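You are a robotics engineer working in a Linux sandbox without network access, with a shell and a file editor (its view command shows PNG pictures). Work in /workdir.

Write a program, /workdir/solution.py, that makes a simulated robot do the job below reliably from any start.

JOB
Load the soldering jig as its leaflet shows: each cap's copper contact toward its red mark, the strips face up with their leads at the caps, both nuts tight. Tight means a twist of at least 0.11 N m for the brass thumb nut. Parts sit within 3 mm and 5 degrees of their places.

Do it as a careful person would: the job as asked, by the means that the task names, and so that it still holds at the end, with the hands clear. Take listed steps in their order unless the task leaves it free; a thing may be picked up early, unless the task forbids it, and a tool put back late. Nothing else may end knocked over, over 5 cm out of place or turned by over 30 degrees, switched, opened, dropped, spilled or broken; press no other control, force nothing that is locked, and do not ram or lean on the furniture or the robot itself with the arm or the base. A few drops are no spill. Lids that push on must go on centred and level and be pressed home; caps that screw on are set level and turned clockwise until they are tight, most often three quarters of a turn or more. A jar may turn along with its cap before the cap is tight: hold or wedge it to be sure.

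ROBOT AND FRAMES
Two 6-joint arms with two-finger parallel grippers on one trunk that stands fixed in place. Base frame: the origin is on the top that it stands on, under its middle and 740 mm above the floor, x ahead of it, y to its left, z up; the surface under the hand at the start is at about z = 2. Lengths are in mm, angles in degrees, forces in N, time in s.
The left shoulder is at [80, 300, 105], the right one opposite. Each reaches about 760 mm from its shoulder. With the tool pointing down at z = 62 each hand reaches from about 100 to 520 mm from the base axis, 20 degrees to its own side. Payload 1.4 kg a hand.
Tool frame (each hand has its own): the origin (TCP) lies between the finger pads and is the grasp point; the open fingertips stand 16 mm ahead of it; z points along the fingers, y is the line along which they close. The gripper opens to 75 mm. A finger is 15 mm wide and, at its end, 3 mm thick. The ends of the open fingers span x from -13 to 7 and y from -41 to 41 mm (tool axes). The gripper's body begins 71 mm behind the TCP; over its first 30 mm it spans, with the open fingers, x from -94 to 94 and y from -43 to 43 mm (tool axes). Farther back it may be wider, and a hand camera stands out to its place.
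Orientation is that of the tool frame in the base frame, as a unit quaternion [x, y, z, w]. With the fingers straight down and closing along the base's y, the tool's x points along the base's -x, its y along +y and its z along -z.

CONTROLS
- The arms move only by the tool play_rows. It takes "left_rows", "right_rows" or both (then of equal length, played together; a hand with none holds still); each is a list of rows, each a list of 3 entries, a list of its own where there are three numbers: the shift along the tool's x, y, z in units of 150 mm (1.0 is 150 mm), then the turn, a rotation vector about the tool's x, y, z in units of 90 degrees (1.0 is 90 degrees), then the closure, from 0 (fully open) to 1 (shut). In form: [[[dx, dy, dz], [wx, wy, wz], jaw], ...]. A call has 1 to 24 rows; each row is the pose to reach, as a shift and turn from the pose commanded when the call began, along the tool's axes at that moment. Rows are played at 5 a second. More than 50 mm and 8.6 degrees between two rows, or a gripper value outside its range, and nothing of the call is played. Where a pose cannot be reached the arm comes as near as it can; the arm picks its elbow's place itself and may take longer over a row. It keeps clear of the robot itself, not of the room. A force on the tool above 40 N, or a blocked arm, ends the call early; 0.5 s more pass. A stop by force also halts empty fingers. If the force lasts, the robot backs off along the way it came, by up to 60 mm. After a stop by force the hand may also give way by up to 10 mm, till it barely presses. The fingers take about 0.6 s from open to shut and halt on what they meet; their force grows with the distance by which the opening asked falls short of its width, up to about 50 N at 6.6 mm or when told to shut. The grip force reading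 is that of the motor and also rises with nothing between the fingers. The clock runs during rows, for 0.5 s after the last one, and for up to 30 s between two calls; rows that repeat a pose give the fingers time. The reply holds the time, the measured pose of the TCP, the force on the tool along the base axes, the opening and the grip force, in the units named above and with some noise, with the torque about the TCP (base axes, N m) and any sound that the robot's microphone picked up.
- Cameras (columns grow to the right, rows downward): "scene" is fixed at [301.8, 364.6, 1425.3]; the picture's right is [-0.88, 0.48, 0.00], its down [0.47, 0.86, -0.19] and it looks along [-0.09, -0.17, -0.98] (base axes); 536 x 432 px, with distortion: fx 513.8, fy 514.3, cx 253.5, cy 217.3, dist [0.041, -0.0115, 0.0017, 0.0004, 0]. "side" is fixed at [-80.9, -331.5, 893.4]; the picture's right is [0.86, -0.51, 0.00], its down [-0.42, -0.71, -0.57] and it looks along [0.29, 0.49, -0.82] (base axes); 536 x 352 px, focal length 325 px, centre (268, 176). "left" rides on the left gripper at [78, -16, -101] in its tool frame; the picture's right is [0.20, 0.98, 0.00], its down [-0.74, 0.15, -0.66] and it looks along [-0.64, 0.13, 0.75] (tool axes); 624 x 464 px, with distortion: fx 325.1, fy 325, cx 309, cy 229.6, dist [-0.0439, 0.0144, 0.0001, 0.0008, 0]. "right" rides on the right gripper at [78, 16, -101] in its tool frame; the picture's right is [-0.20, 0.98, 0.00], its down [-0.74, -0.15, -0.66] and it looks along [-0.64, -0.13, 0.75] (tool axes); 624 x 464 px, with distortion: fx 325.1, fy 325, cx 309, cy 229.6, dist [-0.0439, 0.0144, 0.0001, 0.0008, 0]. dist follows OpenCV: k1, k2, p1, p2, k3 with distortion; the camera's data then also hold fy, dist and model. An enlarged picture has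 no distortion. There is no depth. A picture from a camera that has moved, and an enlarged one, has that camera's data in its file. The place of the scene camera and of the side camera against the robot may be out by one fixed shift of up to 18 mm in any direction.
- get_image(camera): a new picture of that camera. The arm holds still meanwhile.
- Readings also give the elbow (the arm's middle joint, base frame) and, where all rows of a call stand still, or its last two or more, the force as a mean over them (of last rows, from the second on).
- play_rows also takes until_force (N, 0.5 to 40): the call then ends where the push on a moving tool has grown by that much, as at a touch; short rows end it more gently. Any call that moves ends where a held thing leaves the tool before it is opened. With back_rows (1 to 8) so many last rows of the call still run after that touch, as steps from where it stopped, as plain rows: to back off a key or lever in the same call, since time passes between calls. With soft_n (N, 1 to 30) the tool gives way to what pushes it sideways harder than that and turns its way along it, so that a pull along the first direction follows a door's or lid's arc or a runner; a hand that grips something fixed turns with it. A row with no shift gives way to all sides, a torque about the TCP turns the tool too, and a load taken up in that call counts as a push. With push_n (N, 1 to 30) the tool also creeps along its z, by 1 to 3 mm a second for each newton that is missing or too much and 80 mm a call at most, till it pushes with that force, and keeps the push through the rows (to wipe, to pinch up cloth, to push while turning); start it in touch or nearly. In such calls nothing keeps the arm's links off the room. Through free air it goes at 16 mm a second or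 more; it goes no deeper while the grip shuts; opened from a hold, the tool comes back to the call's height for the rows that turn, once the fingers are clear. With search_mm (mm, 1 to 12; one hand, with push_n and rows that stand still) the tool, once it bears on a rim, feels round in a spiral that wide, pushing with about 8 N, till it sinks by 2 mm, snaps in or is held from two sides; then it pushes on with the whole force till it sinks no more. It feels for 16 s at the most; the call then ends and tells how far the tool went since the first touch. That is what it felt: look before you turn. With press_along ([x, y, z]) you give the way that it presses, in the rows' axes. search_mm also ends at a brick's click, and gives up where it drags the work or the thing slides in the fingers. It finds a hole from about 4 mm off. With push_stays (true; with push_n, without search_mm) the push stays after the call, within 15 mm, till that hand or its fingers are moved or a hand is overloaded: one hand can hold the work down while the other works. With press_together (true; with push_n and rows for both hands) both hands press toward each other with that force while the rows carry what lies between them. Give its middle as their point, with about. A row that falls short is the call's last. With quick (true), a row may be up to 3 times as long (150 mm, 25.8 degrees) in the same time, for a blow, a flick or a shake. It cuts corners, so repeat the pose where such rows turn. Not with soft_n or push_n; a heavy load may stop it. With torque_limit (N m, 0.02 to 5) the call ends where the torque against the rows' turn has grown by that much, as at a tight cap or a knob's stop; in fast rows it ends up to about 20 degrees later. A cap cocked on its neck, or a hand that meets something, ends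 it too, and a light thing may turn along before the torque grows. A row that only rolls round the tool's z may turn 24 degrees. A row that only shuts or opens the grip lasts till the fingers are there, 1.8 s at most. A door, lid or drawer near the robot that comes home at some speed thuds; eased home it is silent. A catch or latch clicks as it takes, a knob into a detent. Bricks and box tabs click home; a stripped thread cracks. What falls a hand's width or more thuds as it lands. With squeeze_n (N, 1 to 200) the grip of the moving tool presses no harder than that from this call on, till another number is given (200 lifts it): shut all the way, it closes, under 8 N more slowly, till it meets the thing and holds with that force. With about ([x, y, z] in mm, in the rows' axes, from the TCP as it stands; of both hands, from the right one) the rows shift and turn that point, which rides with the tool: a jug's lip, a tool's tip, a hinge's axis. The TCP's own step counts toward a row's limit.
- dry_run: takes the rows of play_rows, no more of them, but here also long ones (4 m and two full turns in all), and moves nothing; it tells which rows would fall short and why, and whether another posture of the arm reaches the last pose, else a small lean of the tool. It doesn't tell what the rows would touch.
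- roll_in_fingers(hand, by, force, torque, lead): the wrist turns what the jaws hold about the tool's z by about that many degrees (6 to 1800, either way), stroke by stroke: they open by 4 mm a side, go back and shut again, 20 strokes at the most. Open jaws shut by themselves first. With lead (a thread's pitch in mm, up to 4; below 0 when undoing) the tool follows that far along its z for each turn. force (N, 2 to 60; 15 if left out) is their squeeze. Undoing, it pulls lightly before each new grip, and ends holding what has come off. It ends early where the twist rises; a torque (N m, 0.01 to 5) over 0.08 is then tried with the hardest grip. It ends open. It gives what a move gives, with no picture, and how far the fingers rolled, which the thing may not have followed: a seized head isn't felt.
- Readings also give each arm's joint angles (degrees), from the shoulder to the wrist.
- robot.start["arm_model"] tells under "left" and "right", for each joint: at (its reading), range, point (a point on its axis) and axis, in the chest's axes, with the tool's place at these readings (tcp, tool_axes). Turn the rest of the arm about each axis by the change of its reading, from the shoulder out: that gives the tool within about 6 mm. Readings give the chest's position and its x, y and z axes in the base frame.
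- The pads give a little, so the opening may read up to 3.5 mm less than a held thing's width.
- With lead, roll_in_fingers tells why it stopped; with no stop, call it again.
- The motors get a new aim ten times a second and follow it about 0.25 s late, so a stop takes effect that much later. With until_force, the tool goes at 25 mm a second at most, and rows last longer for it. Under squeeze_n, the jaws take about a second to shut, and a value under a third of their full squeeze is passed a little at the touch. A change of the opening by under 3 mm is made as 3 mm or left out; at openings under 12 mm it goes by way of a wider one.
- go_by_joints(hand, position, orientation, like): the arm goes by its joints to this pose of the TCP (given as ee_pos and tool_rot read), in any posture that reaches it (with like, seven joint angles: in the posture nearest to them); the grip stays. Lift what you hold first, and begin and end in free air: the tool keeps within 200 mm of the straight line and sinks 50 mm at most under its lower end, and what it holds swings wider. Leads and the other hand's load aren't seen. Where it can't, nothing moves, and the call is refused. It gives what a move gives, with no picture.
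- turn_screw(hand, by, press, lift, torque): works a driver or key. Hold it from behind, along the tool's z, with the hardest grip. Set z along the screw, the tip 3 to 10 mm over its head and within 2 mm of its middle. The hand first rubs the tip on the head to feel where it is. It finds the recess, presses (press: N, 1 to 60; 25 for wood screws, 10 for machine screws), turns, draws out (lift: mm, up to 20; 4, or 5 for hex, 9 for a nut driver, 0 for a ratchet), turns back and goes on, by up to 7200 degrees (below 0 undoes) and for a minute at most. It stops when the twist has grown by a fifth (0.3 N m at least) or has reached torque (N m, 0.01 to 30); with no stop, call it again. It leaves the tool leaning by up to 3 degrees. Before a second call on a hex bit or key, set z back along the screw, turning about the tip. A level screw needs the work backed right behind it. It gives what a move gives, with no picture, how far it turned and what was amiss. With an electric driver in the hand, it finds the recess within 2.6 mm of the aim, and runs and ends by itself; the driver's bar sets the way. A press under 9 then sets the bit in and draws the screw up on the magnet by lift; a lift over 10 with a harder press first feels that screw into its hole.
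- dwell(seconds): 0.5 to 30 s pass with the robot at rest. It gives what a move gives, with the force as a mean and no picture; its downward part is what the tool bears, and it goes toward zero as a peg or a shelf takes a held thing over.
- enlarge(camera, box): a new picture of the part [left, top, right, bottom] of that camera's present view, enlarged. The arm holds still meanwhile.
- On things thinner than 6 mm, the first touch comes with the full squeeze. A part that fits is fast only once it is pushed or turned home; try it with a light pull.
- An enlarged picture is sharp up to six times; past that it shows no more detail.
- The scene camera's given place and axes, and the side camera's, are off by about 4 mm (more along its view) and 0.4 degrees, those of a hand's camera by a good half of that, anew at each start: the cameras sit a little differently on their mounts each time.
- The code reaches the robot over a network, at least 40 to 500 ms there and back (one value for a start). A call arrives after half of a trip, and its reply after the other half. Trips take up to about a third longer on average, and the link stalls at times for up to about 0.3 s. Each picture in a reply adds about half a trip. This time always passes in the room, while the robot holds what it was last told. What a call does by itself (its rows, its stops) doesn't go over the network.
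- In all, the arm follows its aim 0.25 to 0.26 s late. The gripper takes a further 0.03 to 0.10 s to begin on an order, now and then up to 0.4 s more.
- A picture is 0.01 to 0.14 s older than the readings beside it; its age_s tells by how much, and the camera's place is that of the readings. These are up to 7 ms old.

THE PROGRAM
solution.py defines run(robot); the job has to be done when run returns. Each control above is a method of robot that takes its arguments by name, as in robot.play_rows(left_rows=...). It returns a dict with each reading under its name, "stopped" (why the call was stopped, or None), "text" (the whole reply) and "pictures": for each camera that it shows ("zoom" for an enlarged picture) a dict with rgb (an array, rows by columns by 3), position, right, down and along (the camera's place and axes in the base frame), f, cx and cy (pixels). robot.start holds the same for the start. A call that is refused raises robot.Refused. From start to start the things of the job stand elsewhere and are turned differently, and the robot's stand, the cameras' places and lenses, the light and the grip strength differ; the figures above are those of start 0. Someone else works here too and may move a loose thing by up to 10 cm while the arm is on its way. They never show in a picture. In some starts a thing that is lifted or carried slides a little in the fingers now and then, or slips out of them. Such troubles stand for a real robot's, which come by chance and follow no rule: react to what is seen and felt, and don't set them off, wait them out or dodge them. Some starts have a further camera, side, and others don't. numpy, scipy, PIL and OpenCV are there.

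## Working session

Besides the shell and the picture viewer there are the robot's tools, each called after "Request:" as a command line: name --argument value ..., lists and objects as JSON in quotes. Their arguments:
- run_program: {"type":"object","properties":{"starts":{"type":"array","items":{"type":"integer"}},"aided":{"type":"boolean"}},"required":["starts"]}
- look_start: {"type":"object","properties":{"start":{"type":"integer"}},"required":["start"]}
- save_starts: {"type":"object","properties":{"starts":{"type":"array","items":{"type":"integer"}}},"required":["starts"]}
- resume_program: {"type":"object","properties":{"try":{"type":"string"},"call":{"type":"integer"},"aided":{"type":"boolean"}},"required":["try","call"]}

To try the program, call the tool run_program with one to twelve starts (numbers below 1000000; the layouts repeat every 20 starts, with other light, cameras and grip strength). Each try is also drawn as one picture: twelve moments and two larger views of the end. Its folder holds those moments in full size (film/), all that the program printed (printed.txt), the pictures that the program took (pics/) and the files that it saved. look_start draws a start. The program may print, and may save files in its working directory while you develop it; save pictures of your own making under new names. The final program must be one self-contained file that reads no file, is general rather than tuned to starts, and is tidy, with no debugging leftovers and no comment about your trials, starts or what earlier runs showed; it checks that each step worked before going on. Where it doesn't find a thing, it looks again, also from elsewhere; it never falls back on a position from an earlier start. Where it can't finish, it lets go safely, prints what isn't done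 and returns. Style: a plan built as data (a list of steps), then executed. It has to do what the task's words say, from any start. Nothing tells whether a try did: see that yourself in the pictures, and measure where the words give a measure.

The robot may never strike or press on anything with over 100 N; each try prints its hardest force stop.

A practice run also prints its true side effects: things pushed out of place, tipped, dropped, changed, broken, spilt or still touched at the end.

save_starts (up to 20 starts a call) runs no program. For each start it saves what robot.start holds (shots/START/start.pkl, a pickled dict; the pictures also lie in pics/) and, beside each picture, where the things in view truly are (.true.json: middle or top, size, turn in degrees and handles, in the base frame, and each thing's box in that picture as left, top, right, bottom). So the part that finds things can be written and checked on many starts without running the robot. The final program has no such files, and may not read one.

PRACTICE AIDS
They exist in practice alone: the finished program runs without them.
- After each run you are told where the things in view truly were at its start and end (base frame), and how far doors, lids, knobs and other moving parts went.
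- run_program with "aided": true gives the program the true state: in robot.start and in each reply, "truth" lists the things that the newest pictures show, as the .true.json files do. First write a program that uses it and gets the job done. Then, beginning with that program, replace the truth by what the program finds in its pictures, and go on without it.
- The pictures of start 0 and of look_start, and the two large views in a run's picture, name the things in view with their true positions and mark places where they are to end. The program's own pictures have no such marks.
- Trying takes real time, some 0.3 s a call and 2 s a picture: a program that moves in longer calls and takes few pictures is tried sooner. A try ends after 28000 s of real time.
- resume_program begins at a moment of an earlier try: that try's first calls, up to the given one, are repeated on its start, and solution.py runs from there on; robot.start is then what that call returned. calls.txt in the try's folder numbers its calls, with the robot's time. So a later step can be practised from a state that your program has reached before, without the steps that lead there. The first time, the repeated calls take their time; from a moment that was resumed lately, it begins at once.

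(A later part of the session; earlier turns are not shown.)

```bash
cd /workdir && cat src/3_vision.py
```

```text
# ------------------------------------------------------------------------------ vision

NEAR, FAR = (10, 6, 4, 2), (24, 18, 13, 9, 6, 4, 2)     # pixels to look for an edge, round by round


def colour_evidence(log, colour):
    """From 0 where the colour surely is not to 1 where it is; shade counts less than hue."""
    change = log - LOG_COLOURS[colour].astype(np.float32)
    light = change.mean(-1)
    return np.exp(-(((change - light[..., None]) ** 2).sum(-1) / .25 ** 2 + (light / .45) ** 2) / 2)


class Picture:
    """An image with its camera's pose; `hidden` marks the pixels that the gripper covers."""

    def __init__(self, data):
        self.rgb = np.asarray(data["rgb"])
        self.pose = np.eye(4)
        axes = np.column_stack([data["right"], data["down"], data["along"]])
        self.pose[:3, :3] = Rotation.from_matrix(axes).as_matrix()
        self.pose[:3, 3] = data["position"]
        self.focal = np.array([data["f"], data.get("fy", data["f"])])
        self.middle = np.array([data["cx"], data["cy"]])
        self.dist = data.get("dist", np.zeros(5))
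        self.size = np.array(self.rgb.shape[1::-1])
        self.hidden = np.zeros(self.rgb.shape[:2], np.uint8)
        self.log = np.log(cv2.GaussianBlur(self.rgb.astype(np.float32), (0, 0), .6) + 12)
        coarse = self.log[::4, ::4]
        red, green, blue = coarse.transpose(2, 0, 1)
        mat = coarse[(green > red + .12) & (green > blue + .03)]
        self.cast = np.float32(np.median(mat, 0) - LOG_COLOURS["mat"] if len(mat) > 100 else 0)

    @property
    def eye(self):
        return self.pose[:3, 3]

    def depth(self, points):
        return (points - self.eye) @ self.pose[:3, 2]

    def project(self, points):
        d = (points - self.eye) @ self.pose[:3, :3]
        x, y = (d[..., i] / np.maximum(d[..., 2], 1e-3) for i in (0, 1))
        k1, k2, p1, p2, k3 = self.dist
        r = np.minimum(x * x + y * y, 2.5)
        g = 1 + r * (k1 + r * (k2 + r * k3))
        return self.middle + self.focal * np.stack(
            [x * g + 2 * p1 * x * y + p2 * (r + 2 * x * x),
             y * g + p1 * (r + 2 * y * y) + 2 * p2 * x * y], -1)

    def shows(self, points):
        uv = self.project(points)
        inside = ((uv > 3) & (uv < self.size - 4)).all(-1) & (self.depth(points) > 20)
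        u, v = uv[inside].astype(int).T
        inside[inside] = self.hidden[v, u] == 0
        return inside

    def cover(self, cloud):
        """Hide what lies behind these balls (x, y, z, radius)."""
        radii = (cloud[:, 3] + 8) * self.focal[0] / self.depth(cloud[:, :3])
        for (u, v), radius in zip(self.project(cloud[:, :3]), radii):
            cv2.circle(self.hidden, (int(u), int(v)), int(radius), 1, -1)

    def cover_unchanged(self, before):
        """Hide what looks the same as in an earlier picture of the same view."""
        change = cv2.GaussianBlur(self.log - before.log, (0, 0), 2)
        self.hidden = (abs(change - np.median(change, (0, 1))).max(2) < .05).astype(np.uint8)

    def box_around(self, points):
        """A box to enlarge, in the picture's own proportions, that holds these points."""
        uv = self.project(np.asarray(points, float))
        half = self.size / 2 * np.clip((np.ptp(uv, axis=0) / self.size).max(), 1 / 6, 1)
        middle = np.clip((uv.min(0) + uv.max(0)) / 2, half, self.size - half)
        return [int(v) for v in (*(middle - half), *(middle + half))]

    def sample(self, image, uv):
        uv = uv.astype(np.float32)
        return cv2.remap(image, uv[..., 0], uv[..., 1], cv2.INTER_LINEAR,
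                         borderMode=cv2.BORDER_REPLICATE)

    def colours(self, points):
        """Logarithms of the colours at these points, freed of the picture's cast."""
        return self.sample(self.log, self.project(points)[None])[0] - self.cast


def ray_hits(solid, eye, rays):
    """How far along each ray the solid is met (infinity for a miss)."""
    def slab(i, low, high):
        step = np.where(abs(rays[:, i]) < 1e-9, 1e-9, rays[:, i])
        a, b = (low - eye[i]) / step, (high - eye[i]) / step
        return np.minimum(a, b), np.maximum(a, b)

    def tube(x, y, radius):
        e = eye[:2] - (x, y)
        a, b = (rays[:, :2] ** 2).sum(1) + 1e-12, rays[:, :2] @ e
        root = np.sqrt(np.maximum(b * b - a * (e @ e - radius ** 2), 0))
        return (-b - root) / a, (-b + root) / a

    spans = [slab(2, *solid.z)]
    if solid.radius:
        spans.append(tube(*solid.centre, solid.radius))
    else:
        spans += [slab(i, *span(solid.half[i], solid.centre[i])) for i in (0, 1)]
    near, far = np.max([s[0] for s in spans], 0), np.min([s[1] for s in spans], 0)
    for hole in solid.holes:
        a, b = tube(*hole)
        near = np.where((a < near) & (near < b), b, near)
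    return np.where((near < far) & (near > 0), near, np.inf)


def first_hits(bodies, eye, rays):
    """Index and distance of the first solid on each ray; the last index is the ground."""
    reach = [ray_hits(solid, apply(inv(T), eye), rays @ T[:3, :3])
             for solids, T in bodies for solid in solids] + [np.full(len(rays), 1e6)]
    return np.argmin(reach, 0), np.min(reach, 0)


def levels(bodies, points, side=1):
    """Heights at which the upright lines through the points meet bodies, from above or below."""
    eye = np.array([*points[:, :2].mean(0), side * 1e5])
    return (1 - first_hits(bodies, eye, points * (1, 1, 0) - eye)[1]) * eye[2]


def outline(solid, eye, step):
    """Points on the solid's outline as seen from the eye, with their outward normals."""
    points, normals = [], []
    if not solid.radius:
        for n in np.array([(1, 0), (0, 1), (-1, 0), (0, -1)]):
            along = n[::-1] * solid.half
            t = np.linspace(-1, 1, max(2, int(2 * norm(along) / step)) + 2)[1:-1, None]
            points.append(solid.centre + n * solid.half + t * along)
            normals.append(np.tile(n, (len(t), 1)))
    rims = [(*solid.centre, solid.radius, 1)] if solid.radius else []
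    for x, y, radius, sign in rims + [(*hole, -1) for hole in solid.holes]:
        a = np.linspace(0, 2 * np.pi, max(10, int(6.3 * radius / step)), endpoint=False)
        ring = np.column_stack([np.cos(a), np.sin(a)])
        points.append((x, y) + radius * ring)
        normals.append(sign * ring)
    points, normals = np.vstack(points), np.vstack(normals)
    facing = ((eye[:2] - points) * normals).sum(1) > 0
    levels = np.where(facing == (eye[2] > solid.z[0]), *solid.z)
    return np.c_[points, levels], np.c_[normals, np.zeros(len(points))]


@dataclass
class Edges:
    """Edge points of a model in one picture and the changes of colour expected across them."""
    points: np.ndarray      # in the model's frame
    uv: np.ndarray
    normals: np.ndarray     # in the picture, pointing outward
    changes: np.ndarray     # one alternative for each of the looks


def visible_edges(picture, solids, T, others=(), pixels=4):
    eye = apply(inv(T), picture.eye)
    step = pixels * norm(eye) / picture.focal[0]
    parts = [(i, *outline(s, eye, step)) for i, s in enumerate(solids) if s.sharp]
    owner = np.concatenate([np.full(len(p), i) for i, p, _ in parts])
    points, normals = (np.vstack([part[k] for part in parts]) for k in (1, 2))
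    shown = picture.shows(apply(T, points))
    owner, points, normals = owner[shown], points[shown], normals[shown]

    world, rays = apply(T, points), apply(T, points) - picture.eye
    tangents = np.cross((0, 0, 1), normals) @ T[:3, :3].T
    outward = unit(np.cross(rays, tangents))
    outward *= np.sign((outward * (normals @ T[:3, :3].T)).sum(1))[:, None]
    uv, depth = picture.project(world), picture.depth(world)
    across = unit(picture.project(world + .1 * tangents) - uv)[:, ::-1] * (1, -1)
    across *= np.sign((across * (picture.project(world + .1 * outward) - uv)).sum(1))[:, None]

    bodies = [(solids, T), *others]
    aside = outward * (1.5 * depth / picture.focal[0])[:, None]
    index, reach = first_hits(bodies, picture.eye, np.vstack([rays - aside, rays + aside]))
    inner, outer = np.split(index, 2)
    names = [s.colour for body, _ in bodies for s in body]
    tints = np.array([[look[name] for name in names + ["ground"]] for look in LOOKS])
    changes = (tints[:, outer] - tints[:, inner]).transpose(1, 0, 2)
    good = ((inner == owner) & (norm(changes[:, 0], axis=1) > .1)
            & (np.split(reach, 2)[1] > 1 - 4 / depth))
    return Edges(points[good], uv[good], across[good], unit(changes[good]))


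def match_edges(picture, edges, reach):
    """Offset in pixels from each edge point to the edge in the image, and whether one is there."""
    steps = np.arange(-reach - 2, reach + 2.1, .5)
    line = edges.uv[:, None] + steps[:, None] * edges.normals[:, None]
    beside = (edges.normals[:, ::-1] * (1, -1))[:, None]
    profile = sum(picture.sample(picture.log, line + k * beside) for k in (-1.5, 0, 1.5)) / 3
    change = profile[:, 6:] - profile[:, :-6]
    strength = np.einsum("nsc,nkc->nsk", change, edges.changes).max(2)
    peak = strength > .55 * (norm(change, axis=2) + .03)
    peak[:, [0, -1]] = False
    peak[:, 1:-1] &= (strength[:, 1:-1] >= strength[:, :-2]) & (strength[:, 1:-1] > strength[:, 2:])
    score = peak * np.minimum(strength, .35 + .3 * strength) * np.exp(-.6 * (steps[3:-3] / reach) ** 2)
    rows, best = np.arange(len(score)), score.argmax(1).clip(1, score.shape[1] - 2)
    found = (score[rows, best] > 0) & (strength[rows, best] > .12)

    window = np.exp(profile[rows[:, None], best[:, None] + np.arange(-1, 8)])
    rise = window[:, -1] - window[:, 0]
    share = ((window - window[:, :1]) * rise[:, None]).sum((1, 2)) / ((rise ** 2).sum(1) + 1e-6)
    return steps[best + 3] + np.clip(2.25 - share / 2, -1, 1), found


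@dataclass
class Fit:
    pose: np.ndarray
    matched: int = 0        # edge points that were found, and those that were not
    missed: int = 1

    @property
    def share(self):
        return self.matched / (self.matched + self.missed)

    def score(self):
        return self.matched - self.missed

    def good(self, share=.5, count=25):
        return self.share >= share and self.matched >= count


def fit_edges(pictures, edges_of, start, guess, pivot, spread, reaches):
    """The pose near `guess` that lays a model's edges on those in the pictures.

    It is tied to `start` by `spread`, the likely shifts and turns in the axes of `pivot`.
    """
    spread, carried = np.asarray(spread, float), inv(pivot) @ start
    change = inv(pivot) @ guess @ inv(carried)
    x = np.r_[change[:3, 3], turn_of(change)]

    def moved(x):
        return pivot @ pose(x[:3], x[3:]) @ carried

    for reach in reaches:
        pairs, expected = [], 0
        for picture in pictures:
            edges = edges_of(picture, moved(x))
            if len(edges.uv):
                offset, found = match_edges(picture, edges, reach)
                target = edges.uv + offset[:, None] * edges.normals
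                pairs.append((picture, edges.points[found], target[found], edges.normals[found]))
                expected += len(found)
        if not pairs:
            return Fit(start)

        def misses(x):
            return np.concatenate([((p.project(apply(moved(x), X)) - target) * n).sum(1)
                                   for p, X, target, n in pairs])

        for i in range(4):
            r = misses(x)
            J = np.column_stack([(misses(x + 1e-3 * e) - r) / 1e-3 for e in np.eye(6)])
            w = 1 / (1 + (r / max(.5, reach / (3 + 1.5 * i))) ** 2) ** 2
            x = x - np.linalg.solve(J.T @ (J * w[:, None]) + np.diag(spread ** -2),
                                    J.T @ (w * r) + x / spread ** 2)
    scale = np.concatenate([p.focal[0] / p.depth(apply(start, X)) for p, X, _, _ in pairs])
    matched = int((abs(misses(x)) < np.maximum(1.2, .35 * scale)).sum())
    return Fit(moved(x), matched, expected - matched)


def slide_edges(picture, edges_of, poses, reach):
    """The best of the given poses, and the same shifted by up to `reach` px to fit the picture."""
    smooth = cv2.GaussianBlur(picture.log, (0, 0), 1.3)
    stride = 1 if reach < 16 else 2
    slopes = np.dstack([cv2.copyMakeBorder(cv2.Sobel(smooth, -1, *d) / 8, *[reach] * 4, 0)
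                        for d in ((1, 0), (0, 1))])
    best, choice = -np.inf, (poses[0], poses[0])
    for T in poses:
        edges = edges_of(picture, T)
        if not len(edges.uv):
            continue
        weights = np.einsum("nd,nkc->ndck", edges.normals, edges.changes).reshape(-1, 6, 2)
        votes = sum(
            (slopes[v:v + 2 * reach + 1:stride, u:u + 2 * reach + 1:stride] @ w).max(2).clip(-.02, .06)
            for (u, v), w in zip(edges.uv.round().astype(int), weights.astype(np.float32)))
        if votes.max() > best:
            shift = np.array(np.unravel_index(votes.argmax(), votes.shape))[::-1] * stride - reach
            depth = picture.depth(apply(T, edges.points)).mean()
            best, choice = votes.max(), (T, pose(picture.pose[:3, :2] @ (shift * depth / picture.focal)) @ T)
    return choice


def locate(pictures, solids, start, spread, others=(), search=0, turns=(0,), pivot=None,
           reaches=(5, 3, 2)):
    """Fit a model, first looking `search` mm and the given turns around `start`."""
    def edges_of(picture, T, pixels=4):
        return visible_edges(picture, solids, T, others, pixels)

    first_start = start  #DBG
    guess, pivot = start, start if pivot is None else pivot
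    if search:
        first = pictures[0]
        reach = int(search * first.focal[0] / norm(first.eye - start[:3, 3])) + 2
        start, guess = slide_edges(first, lambda p, T: edges_of(p, T, 7),
                                   [pivot @ flat(yaw=a) @ inv(pivot) @ start for a in turns], reach)
    fit = fit_edges(pictures, edges_of, start, guess, pivot, spread, reaches)
    dev_fit(pictures, edges_of, fit, solids, dict(start=first_start, spread=spread, others=others, search=search, turns=turns, pivot=pivot, reaches=reaches))  #DBG
    return fit


def best_lane(pictures, solids, fit, spread, others, pivot=None):
    """A row of holes also fits one hole off, so try the neighbouring places too."""
    fits = [locate(pictures, solids, fit.pose @ flat(y=y), spread, others, pivot=pivot, reaches=NEAR)
            for y in (-LANE_PITCH, 0, LANE_PITCH)]
    return max([fit, *(other for other in fits if other.matched > fit.matched / 2)], key=Fit.score)


class TopView:
    """Pictures laid onto a level plane, with the mat's colour as the reference for the rest."""

    def __init__(self, pictures, frame, corners, height, cell):
        self.frame, self.cell, self.corner = frame, cell, np.array(corners)[:, 0]
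        x, y = np.meshgrid(*(np.arange(*ends, cell) for ends in corners))
        points = apply(frame, np.dstack([x, y, np.full(x.shape, height)]))
        self.log = np.zeros((*x.shape, 3), np.float32)
        self.known = np.zeros(x.shape, bool)
        for picture in pictures:
            shown = picture.shows(points) & ~self.known
            self.log[shown] = (picture.sample(picture.log, picture.project(points)) - picture.cast)[shown]
            self.known |= shown

    def evidence(self, colour):
        return colour_evidence(self.log, colour) * self.known

    def find(self, solids, colours, turns, count):
        """The best (score, pose) where the model's colours show inside and not around it."""
        radius = int((max(norm(np.abs(s.centre) + s.half) + s.radius for s in solids) + 10) / self.cell)
        axis = self.cell * np.arange(-radius, radius + 1)
        index, _ = first_hits([(solids, np.eye(4))], 1e5 * UP, grid(axis, axis, [-1e5]))
        names = np.array([s.colour for s in solids] + [""])[index].reshape(len(axis), -1).T
        ring = cv2.getStructuringElement(cv2.MORPH_ELLIPSE, (2 * round(7 / self.cell) + 1,) * 2)
        layers = []
        for colour in colours:
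            inside = (names == colour).astype(np.float32)
            around = cv2.dilate(inside, ring) - inside
            layers.append((self.evidence(colour), inside / inside.sum() - around / around.sum()))
        best, yaws = np.full(self.known.shape, -1.), np.zeros(self.known.shape)
        for yaw in turns:
            turn = cv2.getRotationMatrix2D((radius, radius), -float(yaw), 1)
            score = np.mean([cv2.filter2D(image, -1, cv2.warpAffine(mask, turn, mask.shape), borderType=0)
                             for image, mask in layers], 0)
            yaws[score > best] = yaw
            best = np.maximum(best, score)
        found = []
        for _ in range(count):
            row, col = np.unravel_index(best.argmax(), best.shape)
            place = flat(*self.corner + self.cell * np.array([col, row]), 0, yaws[row, col])
            found.append((best[row, col], self.frame @ place))
            size = footprint(solids) / self.cell + 4
            body = cv2.boxPoints(((float(col), float(row)), size, yaws[row, col]))
            cv2.fillConvexPoly(best, body.round().astype(np.int32), -1)
        return found
```

```bash
cd /workdir && cat src/4_arm.py
```

```text
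# -------------------------------------------------------------------------------- arms
# A hand's frame is the tool frame moved to the fingertips. Joints are counted as azimuth,
# shoulder, elbow, wrist pitch, wrist yaw and roll.

SIDES = dict(left=1, right=-1)
JOINT_LOW = np.array([-148, -88, 25, -88, -88, -118])
JOINT_HIGH = np.array([148, 118, 175, 88, 88, 118])
JOINT_FRICTION = np.array([.07, .22, .12, .45, .45, .45])    # how far a joint trails its aim
JOINT_STIFFNESS = np.array([250, 400, 350, 15, 15, 10])       # N m a radian
SHAKE = np.outer((3, -3, 2.4, -2.4, 1.8, -1.8, 1.2, -1.2, .6, 0), JOINT_FRICTION * (1, 1, -1, -1, 1, 1))
FLEX = .08      # mm a newton that the fingertips give upward without the readings showing it
TIP_AHEAD, FULL_OPENING = 16, 75
LINKS = (((0, 1, 0), (20, 0, 0)), ((0, 1, 0), (0, 0, 264)), ((0, 1, 0), (245, 0, 60)),
         ((0, 0, 1), (74, 0, 0)), ((1, 0, 0), (0, 0, 0)))
WRIST_TO_HAND = pose((166.3 + TIP_AHEAD, 0, -44), (0, 90, 0))

# Cross-sections (z, x range, y range) of a finger, from its pad, and of the parts behind it.
FINGER = ((.4, (-5.8, 5.6), (0, 2.8)), (-11.5, (-16.5, 5.6), (0, 5)), (-25, (-27, 6), (0, 7.6)),
          (-66, (-45, 10), (0, 23)), (-87, (-45, 12), (0, 26)))
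PALM = ((-84, (-96, 12), span(72)), (-125, (-96, 12), span(72)))
WRIST = ((-125, (-96, 12), span(45)), (-190, (-110, 10), span(45)))
FINGER_OUTLINE = np.array([(5.3, 7.2, -24.5), (5.5, 2.6, .3), (4.7, 0, 0), (-5.6, 0, 0), (-16, 0, -11.5)])


def shoulder(side):
    return np.array([60., 300 * SIDES[side], 105])


def link_frames(side, joints):
    frames = [flat(*shoulder(side), joints[0])]
    for (axis, offset), angle in zip(LINKS, joints[1:] - (0, 90, 0, 0, 0)):
        frames.append(frames[-1] @ pose(offset, np.multiply(axis, angle)))
    return frames + [frames[-1] @ WRIST_TO_HAND]


def joints_for(side, hand):
    """Inverse kinematics; out of reach, the elbow comes out straighter than its limit."""
    wrist = hand @ inv(WRIST_TO_HAND)
    centre, along = wrist[:3, 3] - shoulder(side), wrist[:3, 0]
    azimuth = math.atan2(centre[1], centre[0])
    ahead, aside, up = along @ flat(yaw=math.degrees(azimuth))[:3, :3]
    slope = math.atan2(ahead, up) % (2 * math.pi)
    r, h = norm(centre[:2]) - 20 - 74 * math.sin(slope), centre[2] - 74 * math.cos(slope)
    upper, fore = 264, math.hypot(245, 60)
    bend = math.acos(np.clip((r * r + h * h - upper ** 2 - fore ** 2) / (2 * upper * fore), -1, 1))
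    lift = math.atan2(r, h) - math.atan2(fore * math.sin(bend), upper + fore * math.cos(bend))
    elbow = bend + math.atan2(60, 245)
    joints = np.degrees([azimuth, lift, elbow, slope - lift - elbow, math.asin(np.clip(aside, -1, 1)), 0])
    unrolled = link_frames(side, joints)[-1]
    joints[5] = yaw_of(inv(unrolled) @ hand)
    return joints


def spring(side, joints, force):
    """How far the joints must be aimed beyond their place for the fingertips to push so."""
    frames = link_frames(side, joints)
    axes = [(0, 0, 1), *(axis for axis, _ in LINKS)]
    torques = [T[:3, :3] @ axis @ np.cross((frames[-1] - T)[:3, 3], force) for T, axis in zip(frames, axes)]
    return np.degrees(torques / JOINT_STIFFNESS / 1000)


def joint_margin(joints):
    return min((joints - JOINT_LOW).min(), (JOINT_HIGH - joints).min())


def section_corners(sections):
    return np.array([[(x, y, z) for x, y in itertools.product(xs, ys)] for z, xs, ys in sections], float)


def gripper_corners(opening):
    """For either finger and for the palm, the corners of each cross-section."""
    finger = section_corners(FINGER) + (0, opening / 2, 0)
    return [finger, finger * (1, -1, 1), section_corners(PALM)]


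def finger_edges(picture, T):
    """The silhouettes of the fully open fingertips."""
    parts = []
    for sign in (1, -1):
        corners = (FINGER_OUTLINE + (0, FULL_OPENING / 2, 0)) * (1, sign, 1)
        middle = picture.project(apply(T, corners.mean(0)))
        for a, b, count in zip(corners, corners[1:], (14, 3, 8, 8)):
            points = np.linspace(a, b, count + 2)[1:-1]
            uv = picture.project(apply(T, points))
            across = unit(uv[-1] - uv[0])[::-1] * (1, -1)
            parts.append((points, uv, np.tile(across * np.sign(across @ (uv[0] - middle)), (count, 1))))
    points, uv, normals = (np.vstack(column) for column in zip(*parts))
    changes = unit(np.array([LOG_COLOURS[c] - LOG_COLOURS["black"] for c in ("mat", "table")]))
    return Edges(points, uv, normals, np.tile(changes, (len(uv), 1, 1)))


class Calibration:
    """Where a hand truly is for given joint readings, learnt from its sightings of the jig."""
    # base shift and tilt, joint offsets, joint sag under gravity, hand shift and turn
    SPREAD = np.array([12, 12, 6, .3, .3, *[2] * 6, .5, 1, 3, 3, 4, 4, 4, .4, .4, .4])
    NOISE = np.array([.7, .7, .7, .17, .17, .17])

    def __init__(self, side):
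        self.side, self.values, self.sightings = side, np.zeros(len(self.SPREAD)), []
        self.local = np.eye(4)      # what the latest sighting left unexplained

    def terms(self, joints, values):
        upper, fore, hand = np.radians(np.cumsum(joints[1:4]))
        yaw = math.radians(joints[4])
        wrist_load = .22 * math.sin(hand) * math.cos(yaw)
        elbow_load = wrist_load + .55 * math.sin(fore - .2)
        loads = (elbow_load + .8 * math.sin(upper), elbow_load, wrist_load,
                 -.12 * math.cos(hand) * math.sin(yaw))
        base = pose(shoulder(self.side) + values[:3], (*values[3:5], 0)) @ pose(-shoulder(self.side))
        return base, values[5:11] + (0, *values[11:15] * loads, 0), pose(values[15:18], values[18:])

    def predicted(self, joints, values):
        base, offsets, tool = self.terms(joints, values)
        return base @ link_frames(self.side, joints + offsets)[-1] @ tool

    def hand(self, joints):
        return self.predicted(joints, self.values) @ self.local

    def joints(self, hand):
        base, _, tool = self.terms(np.zeros(6), self.values)
        joints = true = joints_for(self.side, inv(base) @ hand @ inv(tool @ self.local))
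        for _ in range(2):
            joints = true - self.terms(joints, self.values)[1]
        return joints

    def misses(self, values):
        changes = [inv(seen) @ self.predicted(joints, values) for joints, seen in self.sightings]
        return np.array([np.r_[T[:3, 3], turn_of(T)] / self.NOISE for T in changes])

    def learn(self, joints, hand):
        """Take in a sighting from a new posture, and drop any that the others contradict."""
        fresh = all(abs(other - joints).max() > 12 for other, _ in self.sightings)
        if fresh:
            self.sightings.append((joints, hand))
        while fresh:
            self.values = least_squares(
                lambda values: np.r_[self.misses(values).ravel(), values / self.SPREAD],
                self.values, x_scale=self.SPREAD, max_nfev=8, loss="soft_l1", f_scale=2).x
            errors = norm(self.misses(self.values), axis=1)
            note("      learnt", errors, level=2)  #DBG
            fresh = len(errors) > 3 and errors.max() > 9
            if fresh:
                del self.sightings[errors.argmax()]
        self.local = inv(self.predicted(joints, self.values)) @ hand


class Arm:
    """One arm, moved and read in the world frame."""

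    def __init__(self, robot, side):
        self.robot, self.side, self.calibration = robot, side, Calibration(side)
        self.jaw, self.idle, self.bias = 0., 0., np.zeros(6)
        self.read(robot.start)
        self.forget_aim()
        self.mount = self.given_mount = inv(self.reading) @ Picture(robot.start["pictures"][side]).pose

    @property
    def hand(self):
        return self.calibration.hand(self.joints)

    @property
    def unloaded_hand(self):
        """Where the fingertips are while they bear on something, the arm's give allowed for."""
        return raised(self.hand, FLEX * max(0, self.force[2] - self.idle))

    def read(self, reply):
        tool = pose(reply[f"{self.side}_ee_pos"])
        tool[:3, :3] = Rotation.from_quat(reply[f"{self.side}_tool_rot"]).as_matrix()
        self.reading = tool @ flat(z=TIP_AHEAD)
        self.joints = joints_for(self.side, self.reading)
        self.width = reply[f"{self.side}_gripper_width"]
        self.force = np.array(reply.get(f"{self.side}_mean force", reply[f"{self.side}_contact_force"]))
        self.torque = np.array(reply[f"{self.side}_wrist_torque"])
        self.reply = reply

    def forget_aim(self):
        """After a stop of either arm, rows count from about where the hand is."""
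        self.aim, self.aim_known = self.reading, False
        self.target, self.trail = self.joints, np.zeros(6)

    def restore_aim(self):
        """In free air: state the aim outright, so that rows count from a known pose."""
        if not self.aim_known:
            joints = np.clip(self.joints, JOINT_LOW + 1, JOINT_HIGH - 1)
            self.aim = link_frames(self.side, joints)[-1]
            tool = self.aim @ flat(z=-TIP_AHEAD)
            self.read(self.robot.go_by_joints(
                hand=self.side, position=tool[:3, 3].tolist(), like=self.reply[f"{self.side}_joint angles"],
                orientation=Rotation.from_matrix(tool[:3, :3]).as_quat().tolist()))
            self.aim_known = True

    def set_out(self):
        """Before a long move: drop what held only at the last place."""
        self.calibration.local, self.bias = np.eye(4), np.zeros(6)
        self.restore_aim()

    def play(self, aims, **options):
        """Send poses, as the robot reckons them, as rows."""
        back = flat(z=-TIP_AHEAD)
        for first in range(0, len(aims), 24):
            batch = aims[first:first + 24]
            changes = [inv(self.aim @ back) @ T @ back for T in batch]
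            rows = [[(T[:3, 3] / 150).tolist(), (turn_of(T) / 90).tolist(), self.jaw] for T in changes]
            self.read(self.robot.play_rows(**{f"{self.side}_rows": rows}, **options))
            self.aim = batch[-1]
            dev_trace(self, options)  #DBG
            if self.reply["stopped"] or any("out of reach" in key for key in self.reply):
                note("   STOPPED", self.side, self.reply["stopped"], [k for k in self.reply if "reach" in k])  #DBG
                self.forget_aim()
                raise Stopped(f"the {self.side} arm stopped: {self.reply['stopped'] or 'out of reach'}")

    def follow(self, route, step=35, rest=2, shake=False, **options):
        """Go through joint readings, leading each joint by its friction.

        A shake at the end, which dies away, leaves each joint free of its friction.
        """
        if min(map(joint_margin, route)) < -.5:
            raise Trouble(f"a pose is out of the {self.side} arm's reach")
        aims, command = [], joints_for(self.side, self.aim)
        for joints in route:
            self.trail = np.clip(self.trail + 5 * (joints - self.target), -JOINT_FRICTION, JOINT_FRICTION)
            goal = np.clip(joints + self.bias + self.trail, JOINT_LOW + .3, JOINT_HIGH - .3)
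            aims += self.rows_between(command, goal, step)
            self.target, command = joints, goal
        if shake:
            self.trail = np.zeros(6)
            aims += [link_frames(self.side, self.target + self.bias + swing)[-1] for swing in SHAKE]
        self.play(aims + aims[-1:] * rest, **options)

    def rows_between(self, start, goal, step):
        for count in itertools.count(1):
            aims = [link_frames(self.side, q)[-1] for q in np.linspace(start, goal, count + 1)]
            if all(norm((inv(A) @ B)[:3, 3]) < step and norm(turn_of(inv(A) @ B)) < 7.5
                   for A, B in zip(aims, aims[1:])):
                return aims[1:]

    def line(self, hand, step=8, **options):
        """Move the fingertips straight to a pose."""
        start = self.hand
        change = inv(start) @ hand
        count = int(max(norm(change[:3, 3]) / step, norm(turn_of(change)) / 5)) + 1
        shares = np.linspace(0, 1, count + 1)[1:]
        poses = [start @ pose(change[:3, 3] * t, turn_of(change) * t) for t in shares]
        self.follow([self.calibration.joints(T) for T in poses], **options)

    def within_reach(self, hand):
        """The pose, drawn toward the shoulder as far as the arm's reach demands."""
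        inward = unit((shoulder(self.side) - hand[:3, 3]) * (1, 1, 0))
        poses = (pose(way * inward) @ hand for way in range(0, 120, 3))
        return next((T for T in poses if joint_margin(self.calibration.joints(T)) > 1), hand)

    def lift(self, height, step=6):
        self.line(self.within_reach(raised(self.hand, height)), step)

    def press(self, steps, **options):
        """In touch with something: go through (pose, force) pairs."""
        route = [self.calibration.joints(T) for T, _ in steps]
        self.follow([q + spring(self.side, q, force) for q, (_, force) in zip(route, steps)], **options)

    def settle(self, hand, within=1., reach=0, tries=5):
        """Move to a pose until the fingertips, and points `reach` mm from them, are that near."""
        for _ in range(tries):
            self.line(hand, rest=1, shake=True)
            self.bias = np.clip(self.bias + .3 * (self.target - self.joints), -.5, .5)
            change = inv(hand) @ self.hand
            note("      settle", self.hand[:3, 3] - hand[:3, 3], turn_of(change), level=2)  #DBG
            if norm(change[:3, 3]) + reach * math.radians(norm(turn_of(change))) < within:
                break

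    def touch_down(self, depth, step=1.2, force=5):
        """Lower the hand until it bears on something; its pose at first touch, or None."""
        start, self.idle = self.calibration.hand(self.target), np.clip(self.force[2], -1, 2)
        for drop in np.arange(step, depth + step, step):
            self.follow([self.calibration.joints(raised(start, -drop))], rest=3)
            note("      down", drop, self.hand[2, 3] - start[2, 3] + drop, self.force, level=2)  #DBG
            if self.force[2] - self.idle > force:
                return self.unloaded_hand
        return None

    def set_opening(self, width, squeeze=200):
        self.jaw = float(np.clip(1 - width / FULL_OPENING, 0, 1))
        self.play([self.aim] * (2 if width else 5), squeeze_n=squeeze)

    def adopt(self, data):
        """A picture from this hand's camera, placed in the world and with the gripper masked."""
        picture = Picture(data)
        self.joints = joints_for(self.side, picture.pose @ inv(self.given_mount))
        picture.pose = self.mount
        for corners in gripper_corners(self.width):
            for near, far in zip(corners, corners[1:]):
                hull = cv2.convexHull(picture.project(np.vstack([near, far])).round().astype(np.int32))
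                cv2.fillConvexPoly(picture.hidden, hull, 1)
        picture.hidden = cv2.dilate(picture.hidden, np.ones((7, 7), np.uint8))
        picture.pose = self.hand @ self.mount
        return picture

    def look(self):
        return self.adopt(self.robot.get_image(camera=self.side)["pictures"][self.side])

    def look_closer(self, picture, points):
        box = picture.box_around(points)
        return self.adopt(self.robot.enlarge(camera=self.side, box=box)["pictures"]["zoom"])

    def find_fingertips(self):
        """Correct the camera's place on the hand by where it sees the open fingers."""
        wide = self.look()
        hand = self.hand
        close = self.look_closer(wide, apply(hand, [(0, -56, -25), (0, 56, -25), (0, 0, 8)]))
        wide.pose = close.pose = hand @ self.mount
        fit = Fit(slide_edges(wide, finger_edges, [hand], 16)[1])
        for picture in (wide, close):
            fit = fit_edges([picture], finger_edges, hand, fit.pose, hand, (3, 3, 3, .01, .01, .01), (5, 3))
        note("fingertips", self.side, (inv(hand) @ fit.pose)[:3, 3], fit.share)  #DBG
        if fit.good(.6):
            self.mount = inv(fit.pose) @ close.pose
        return fit.good(.6)
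```

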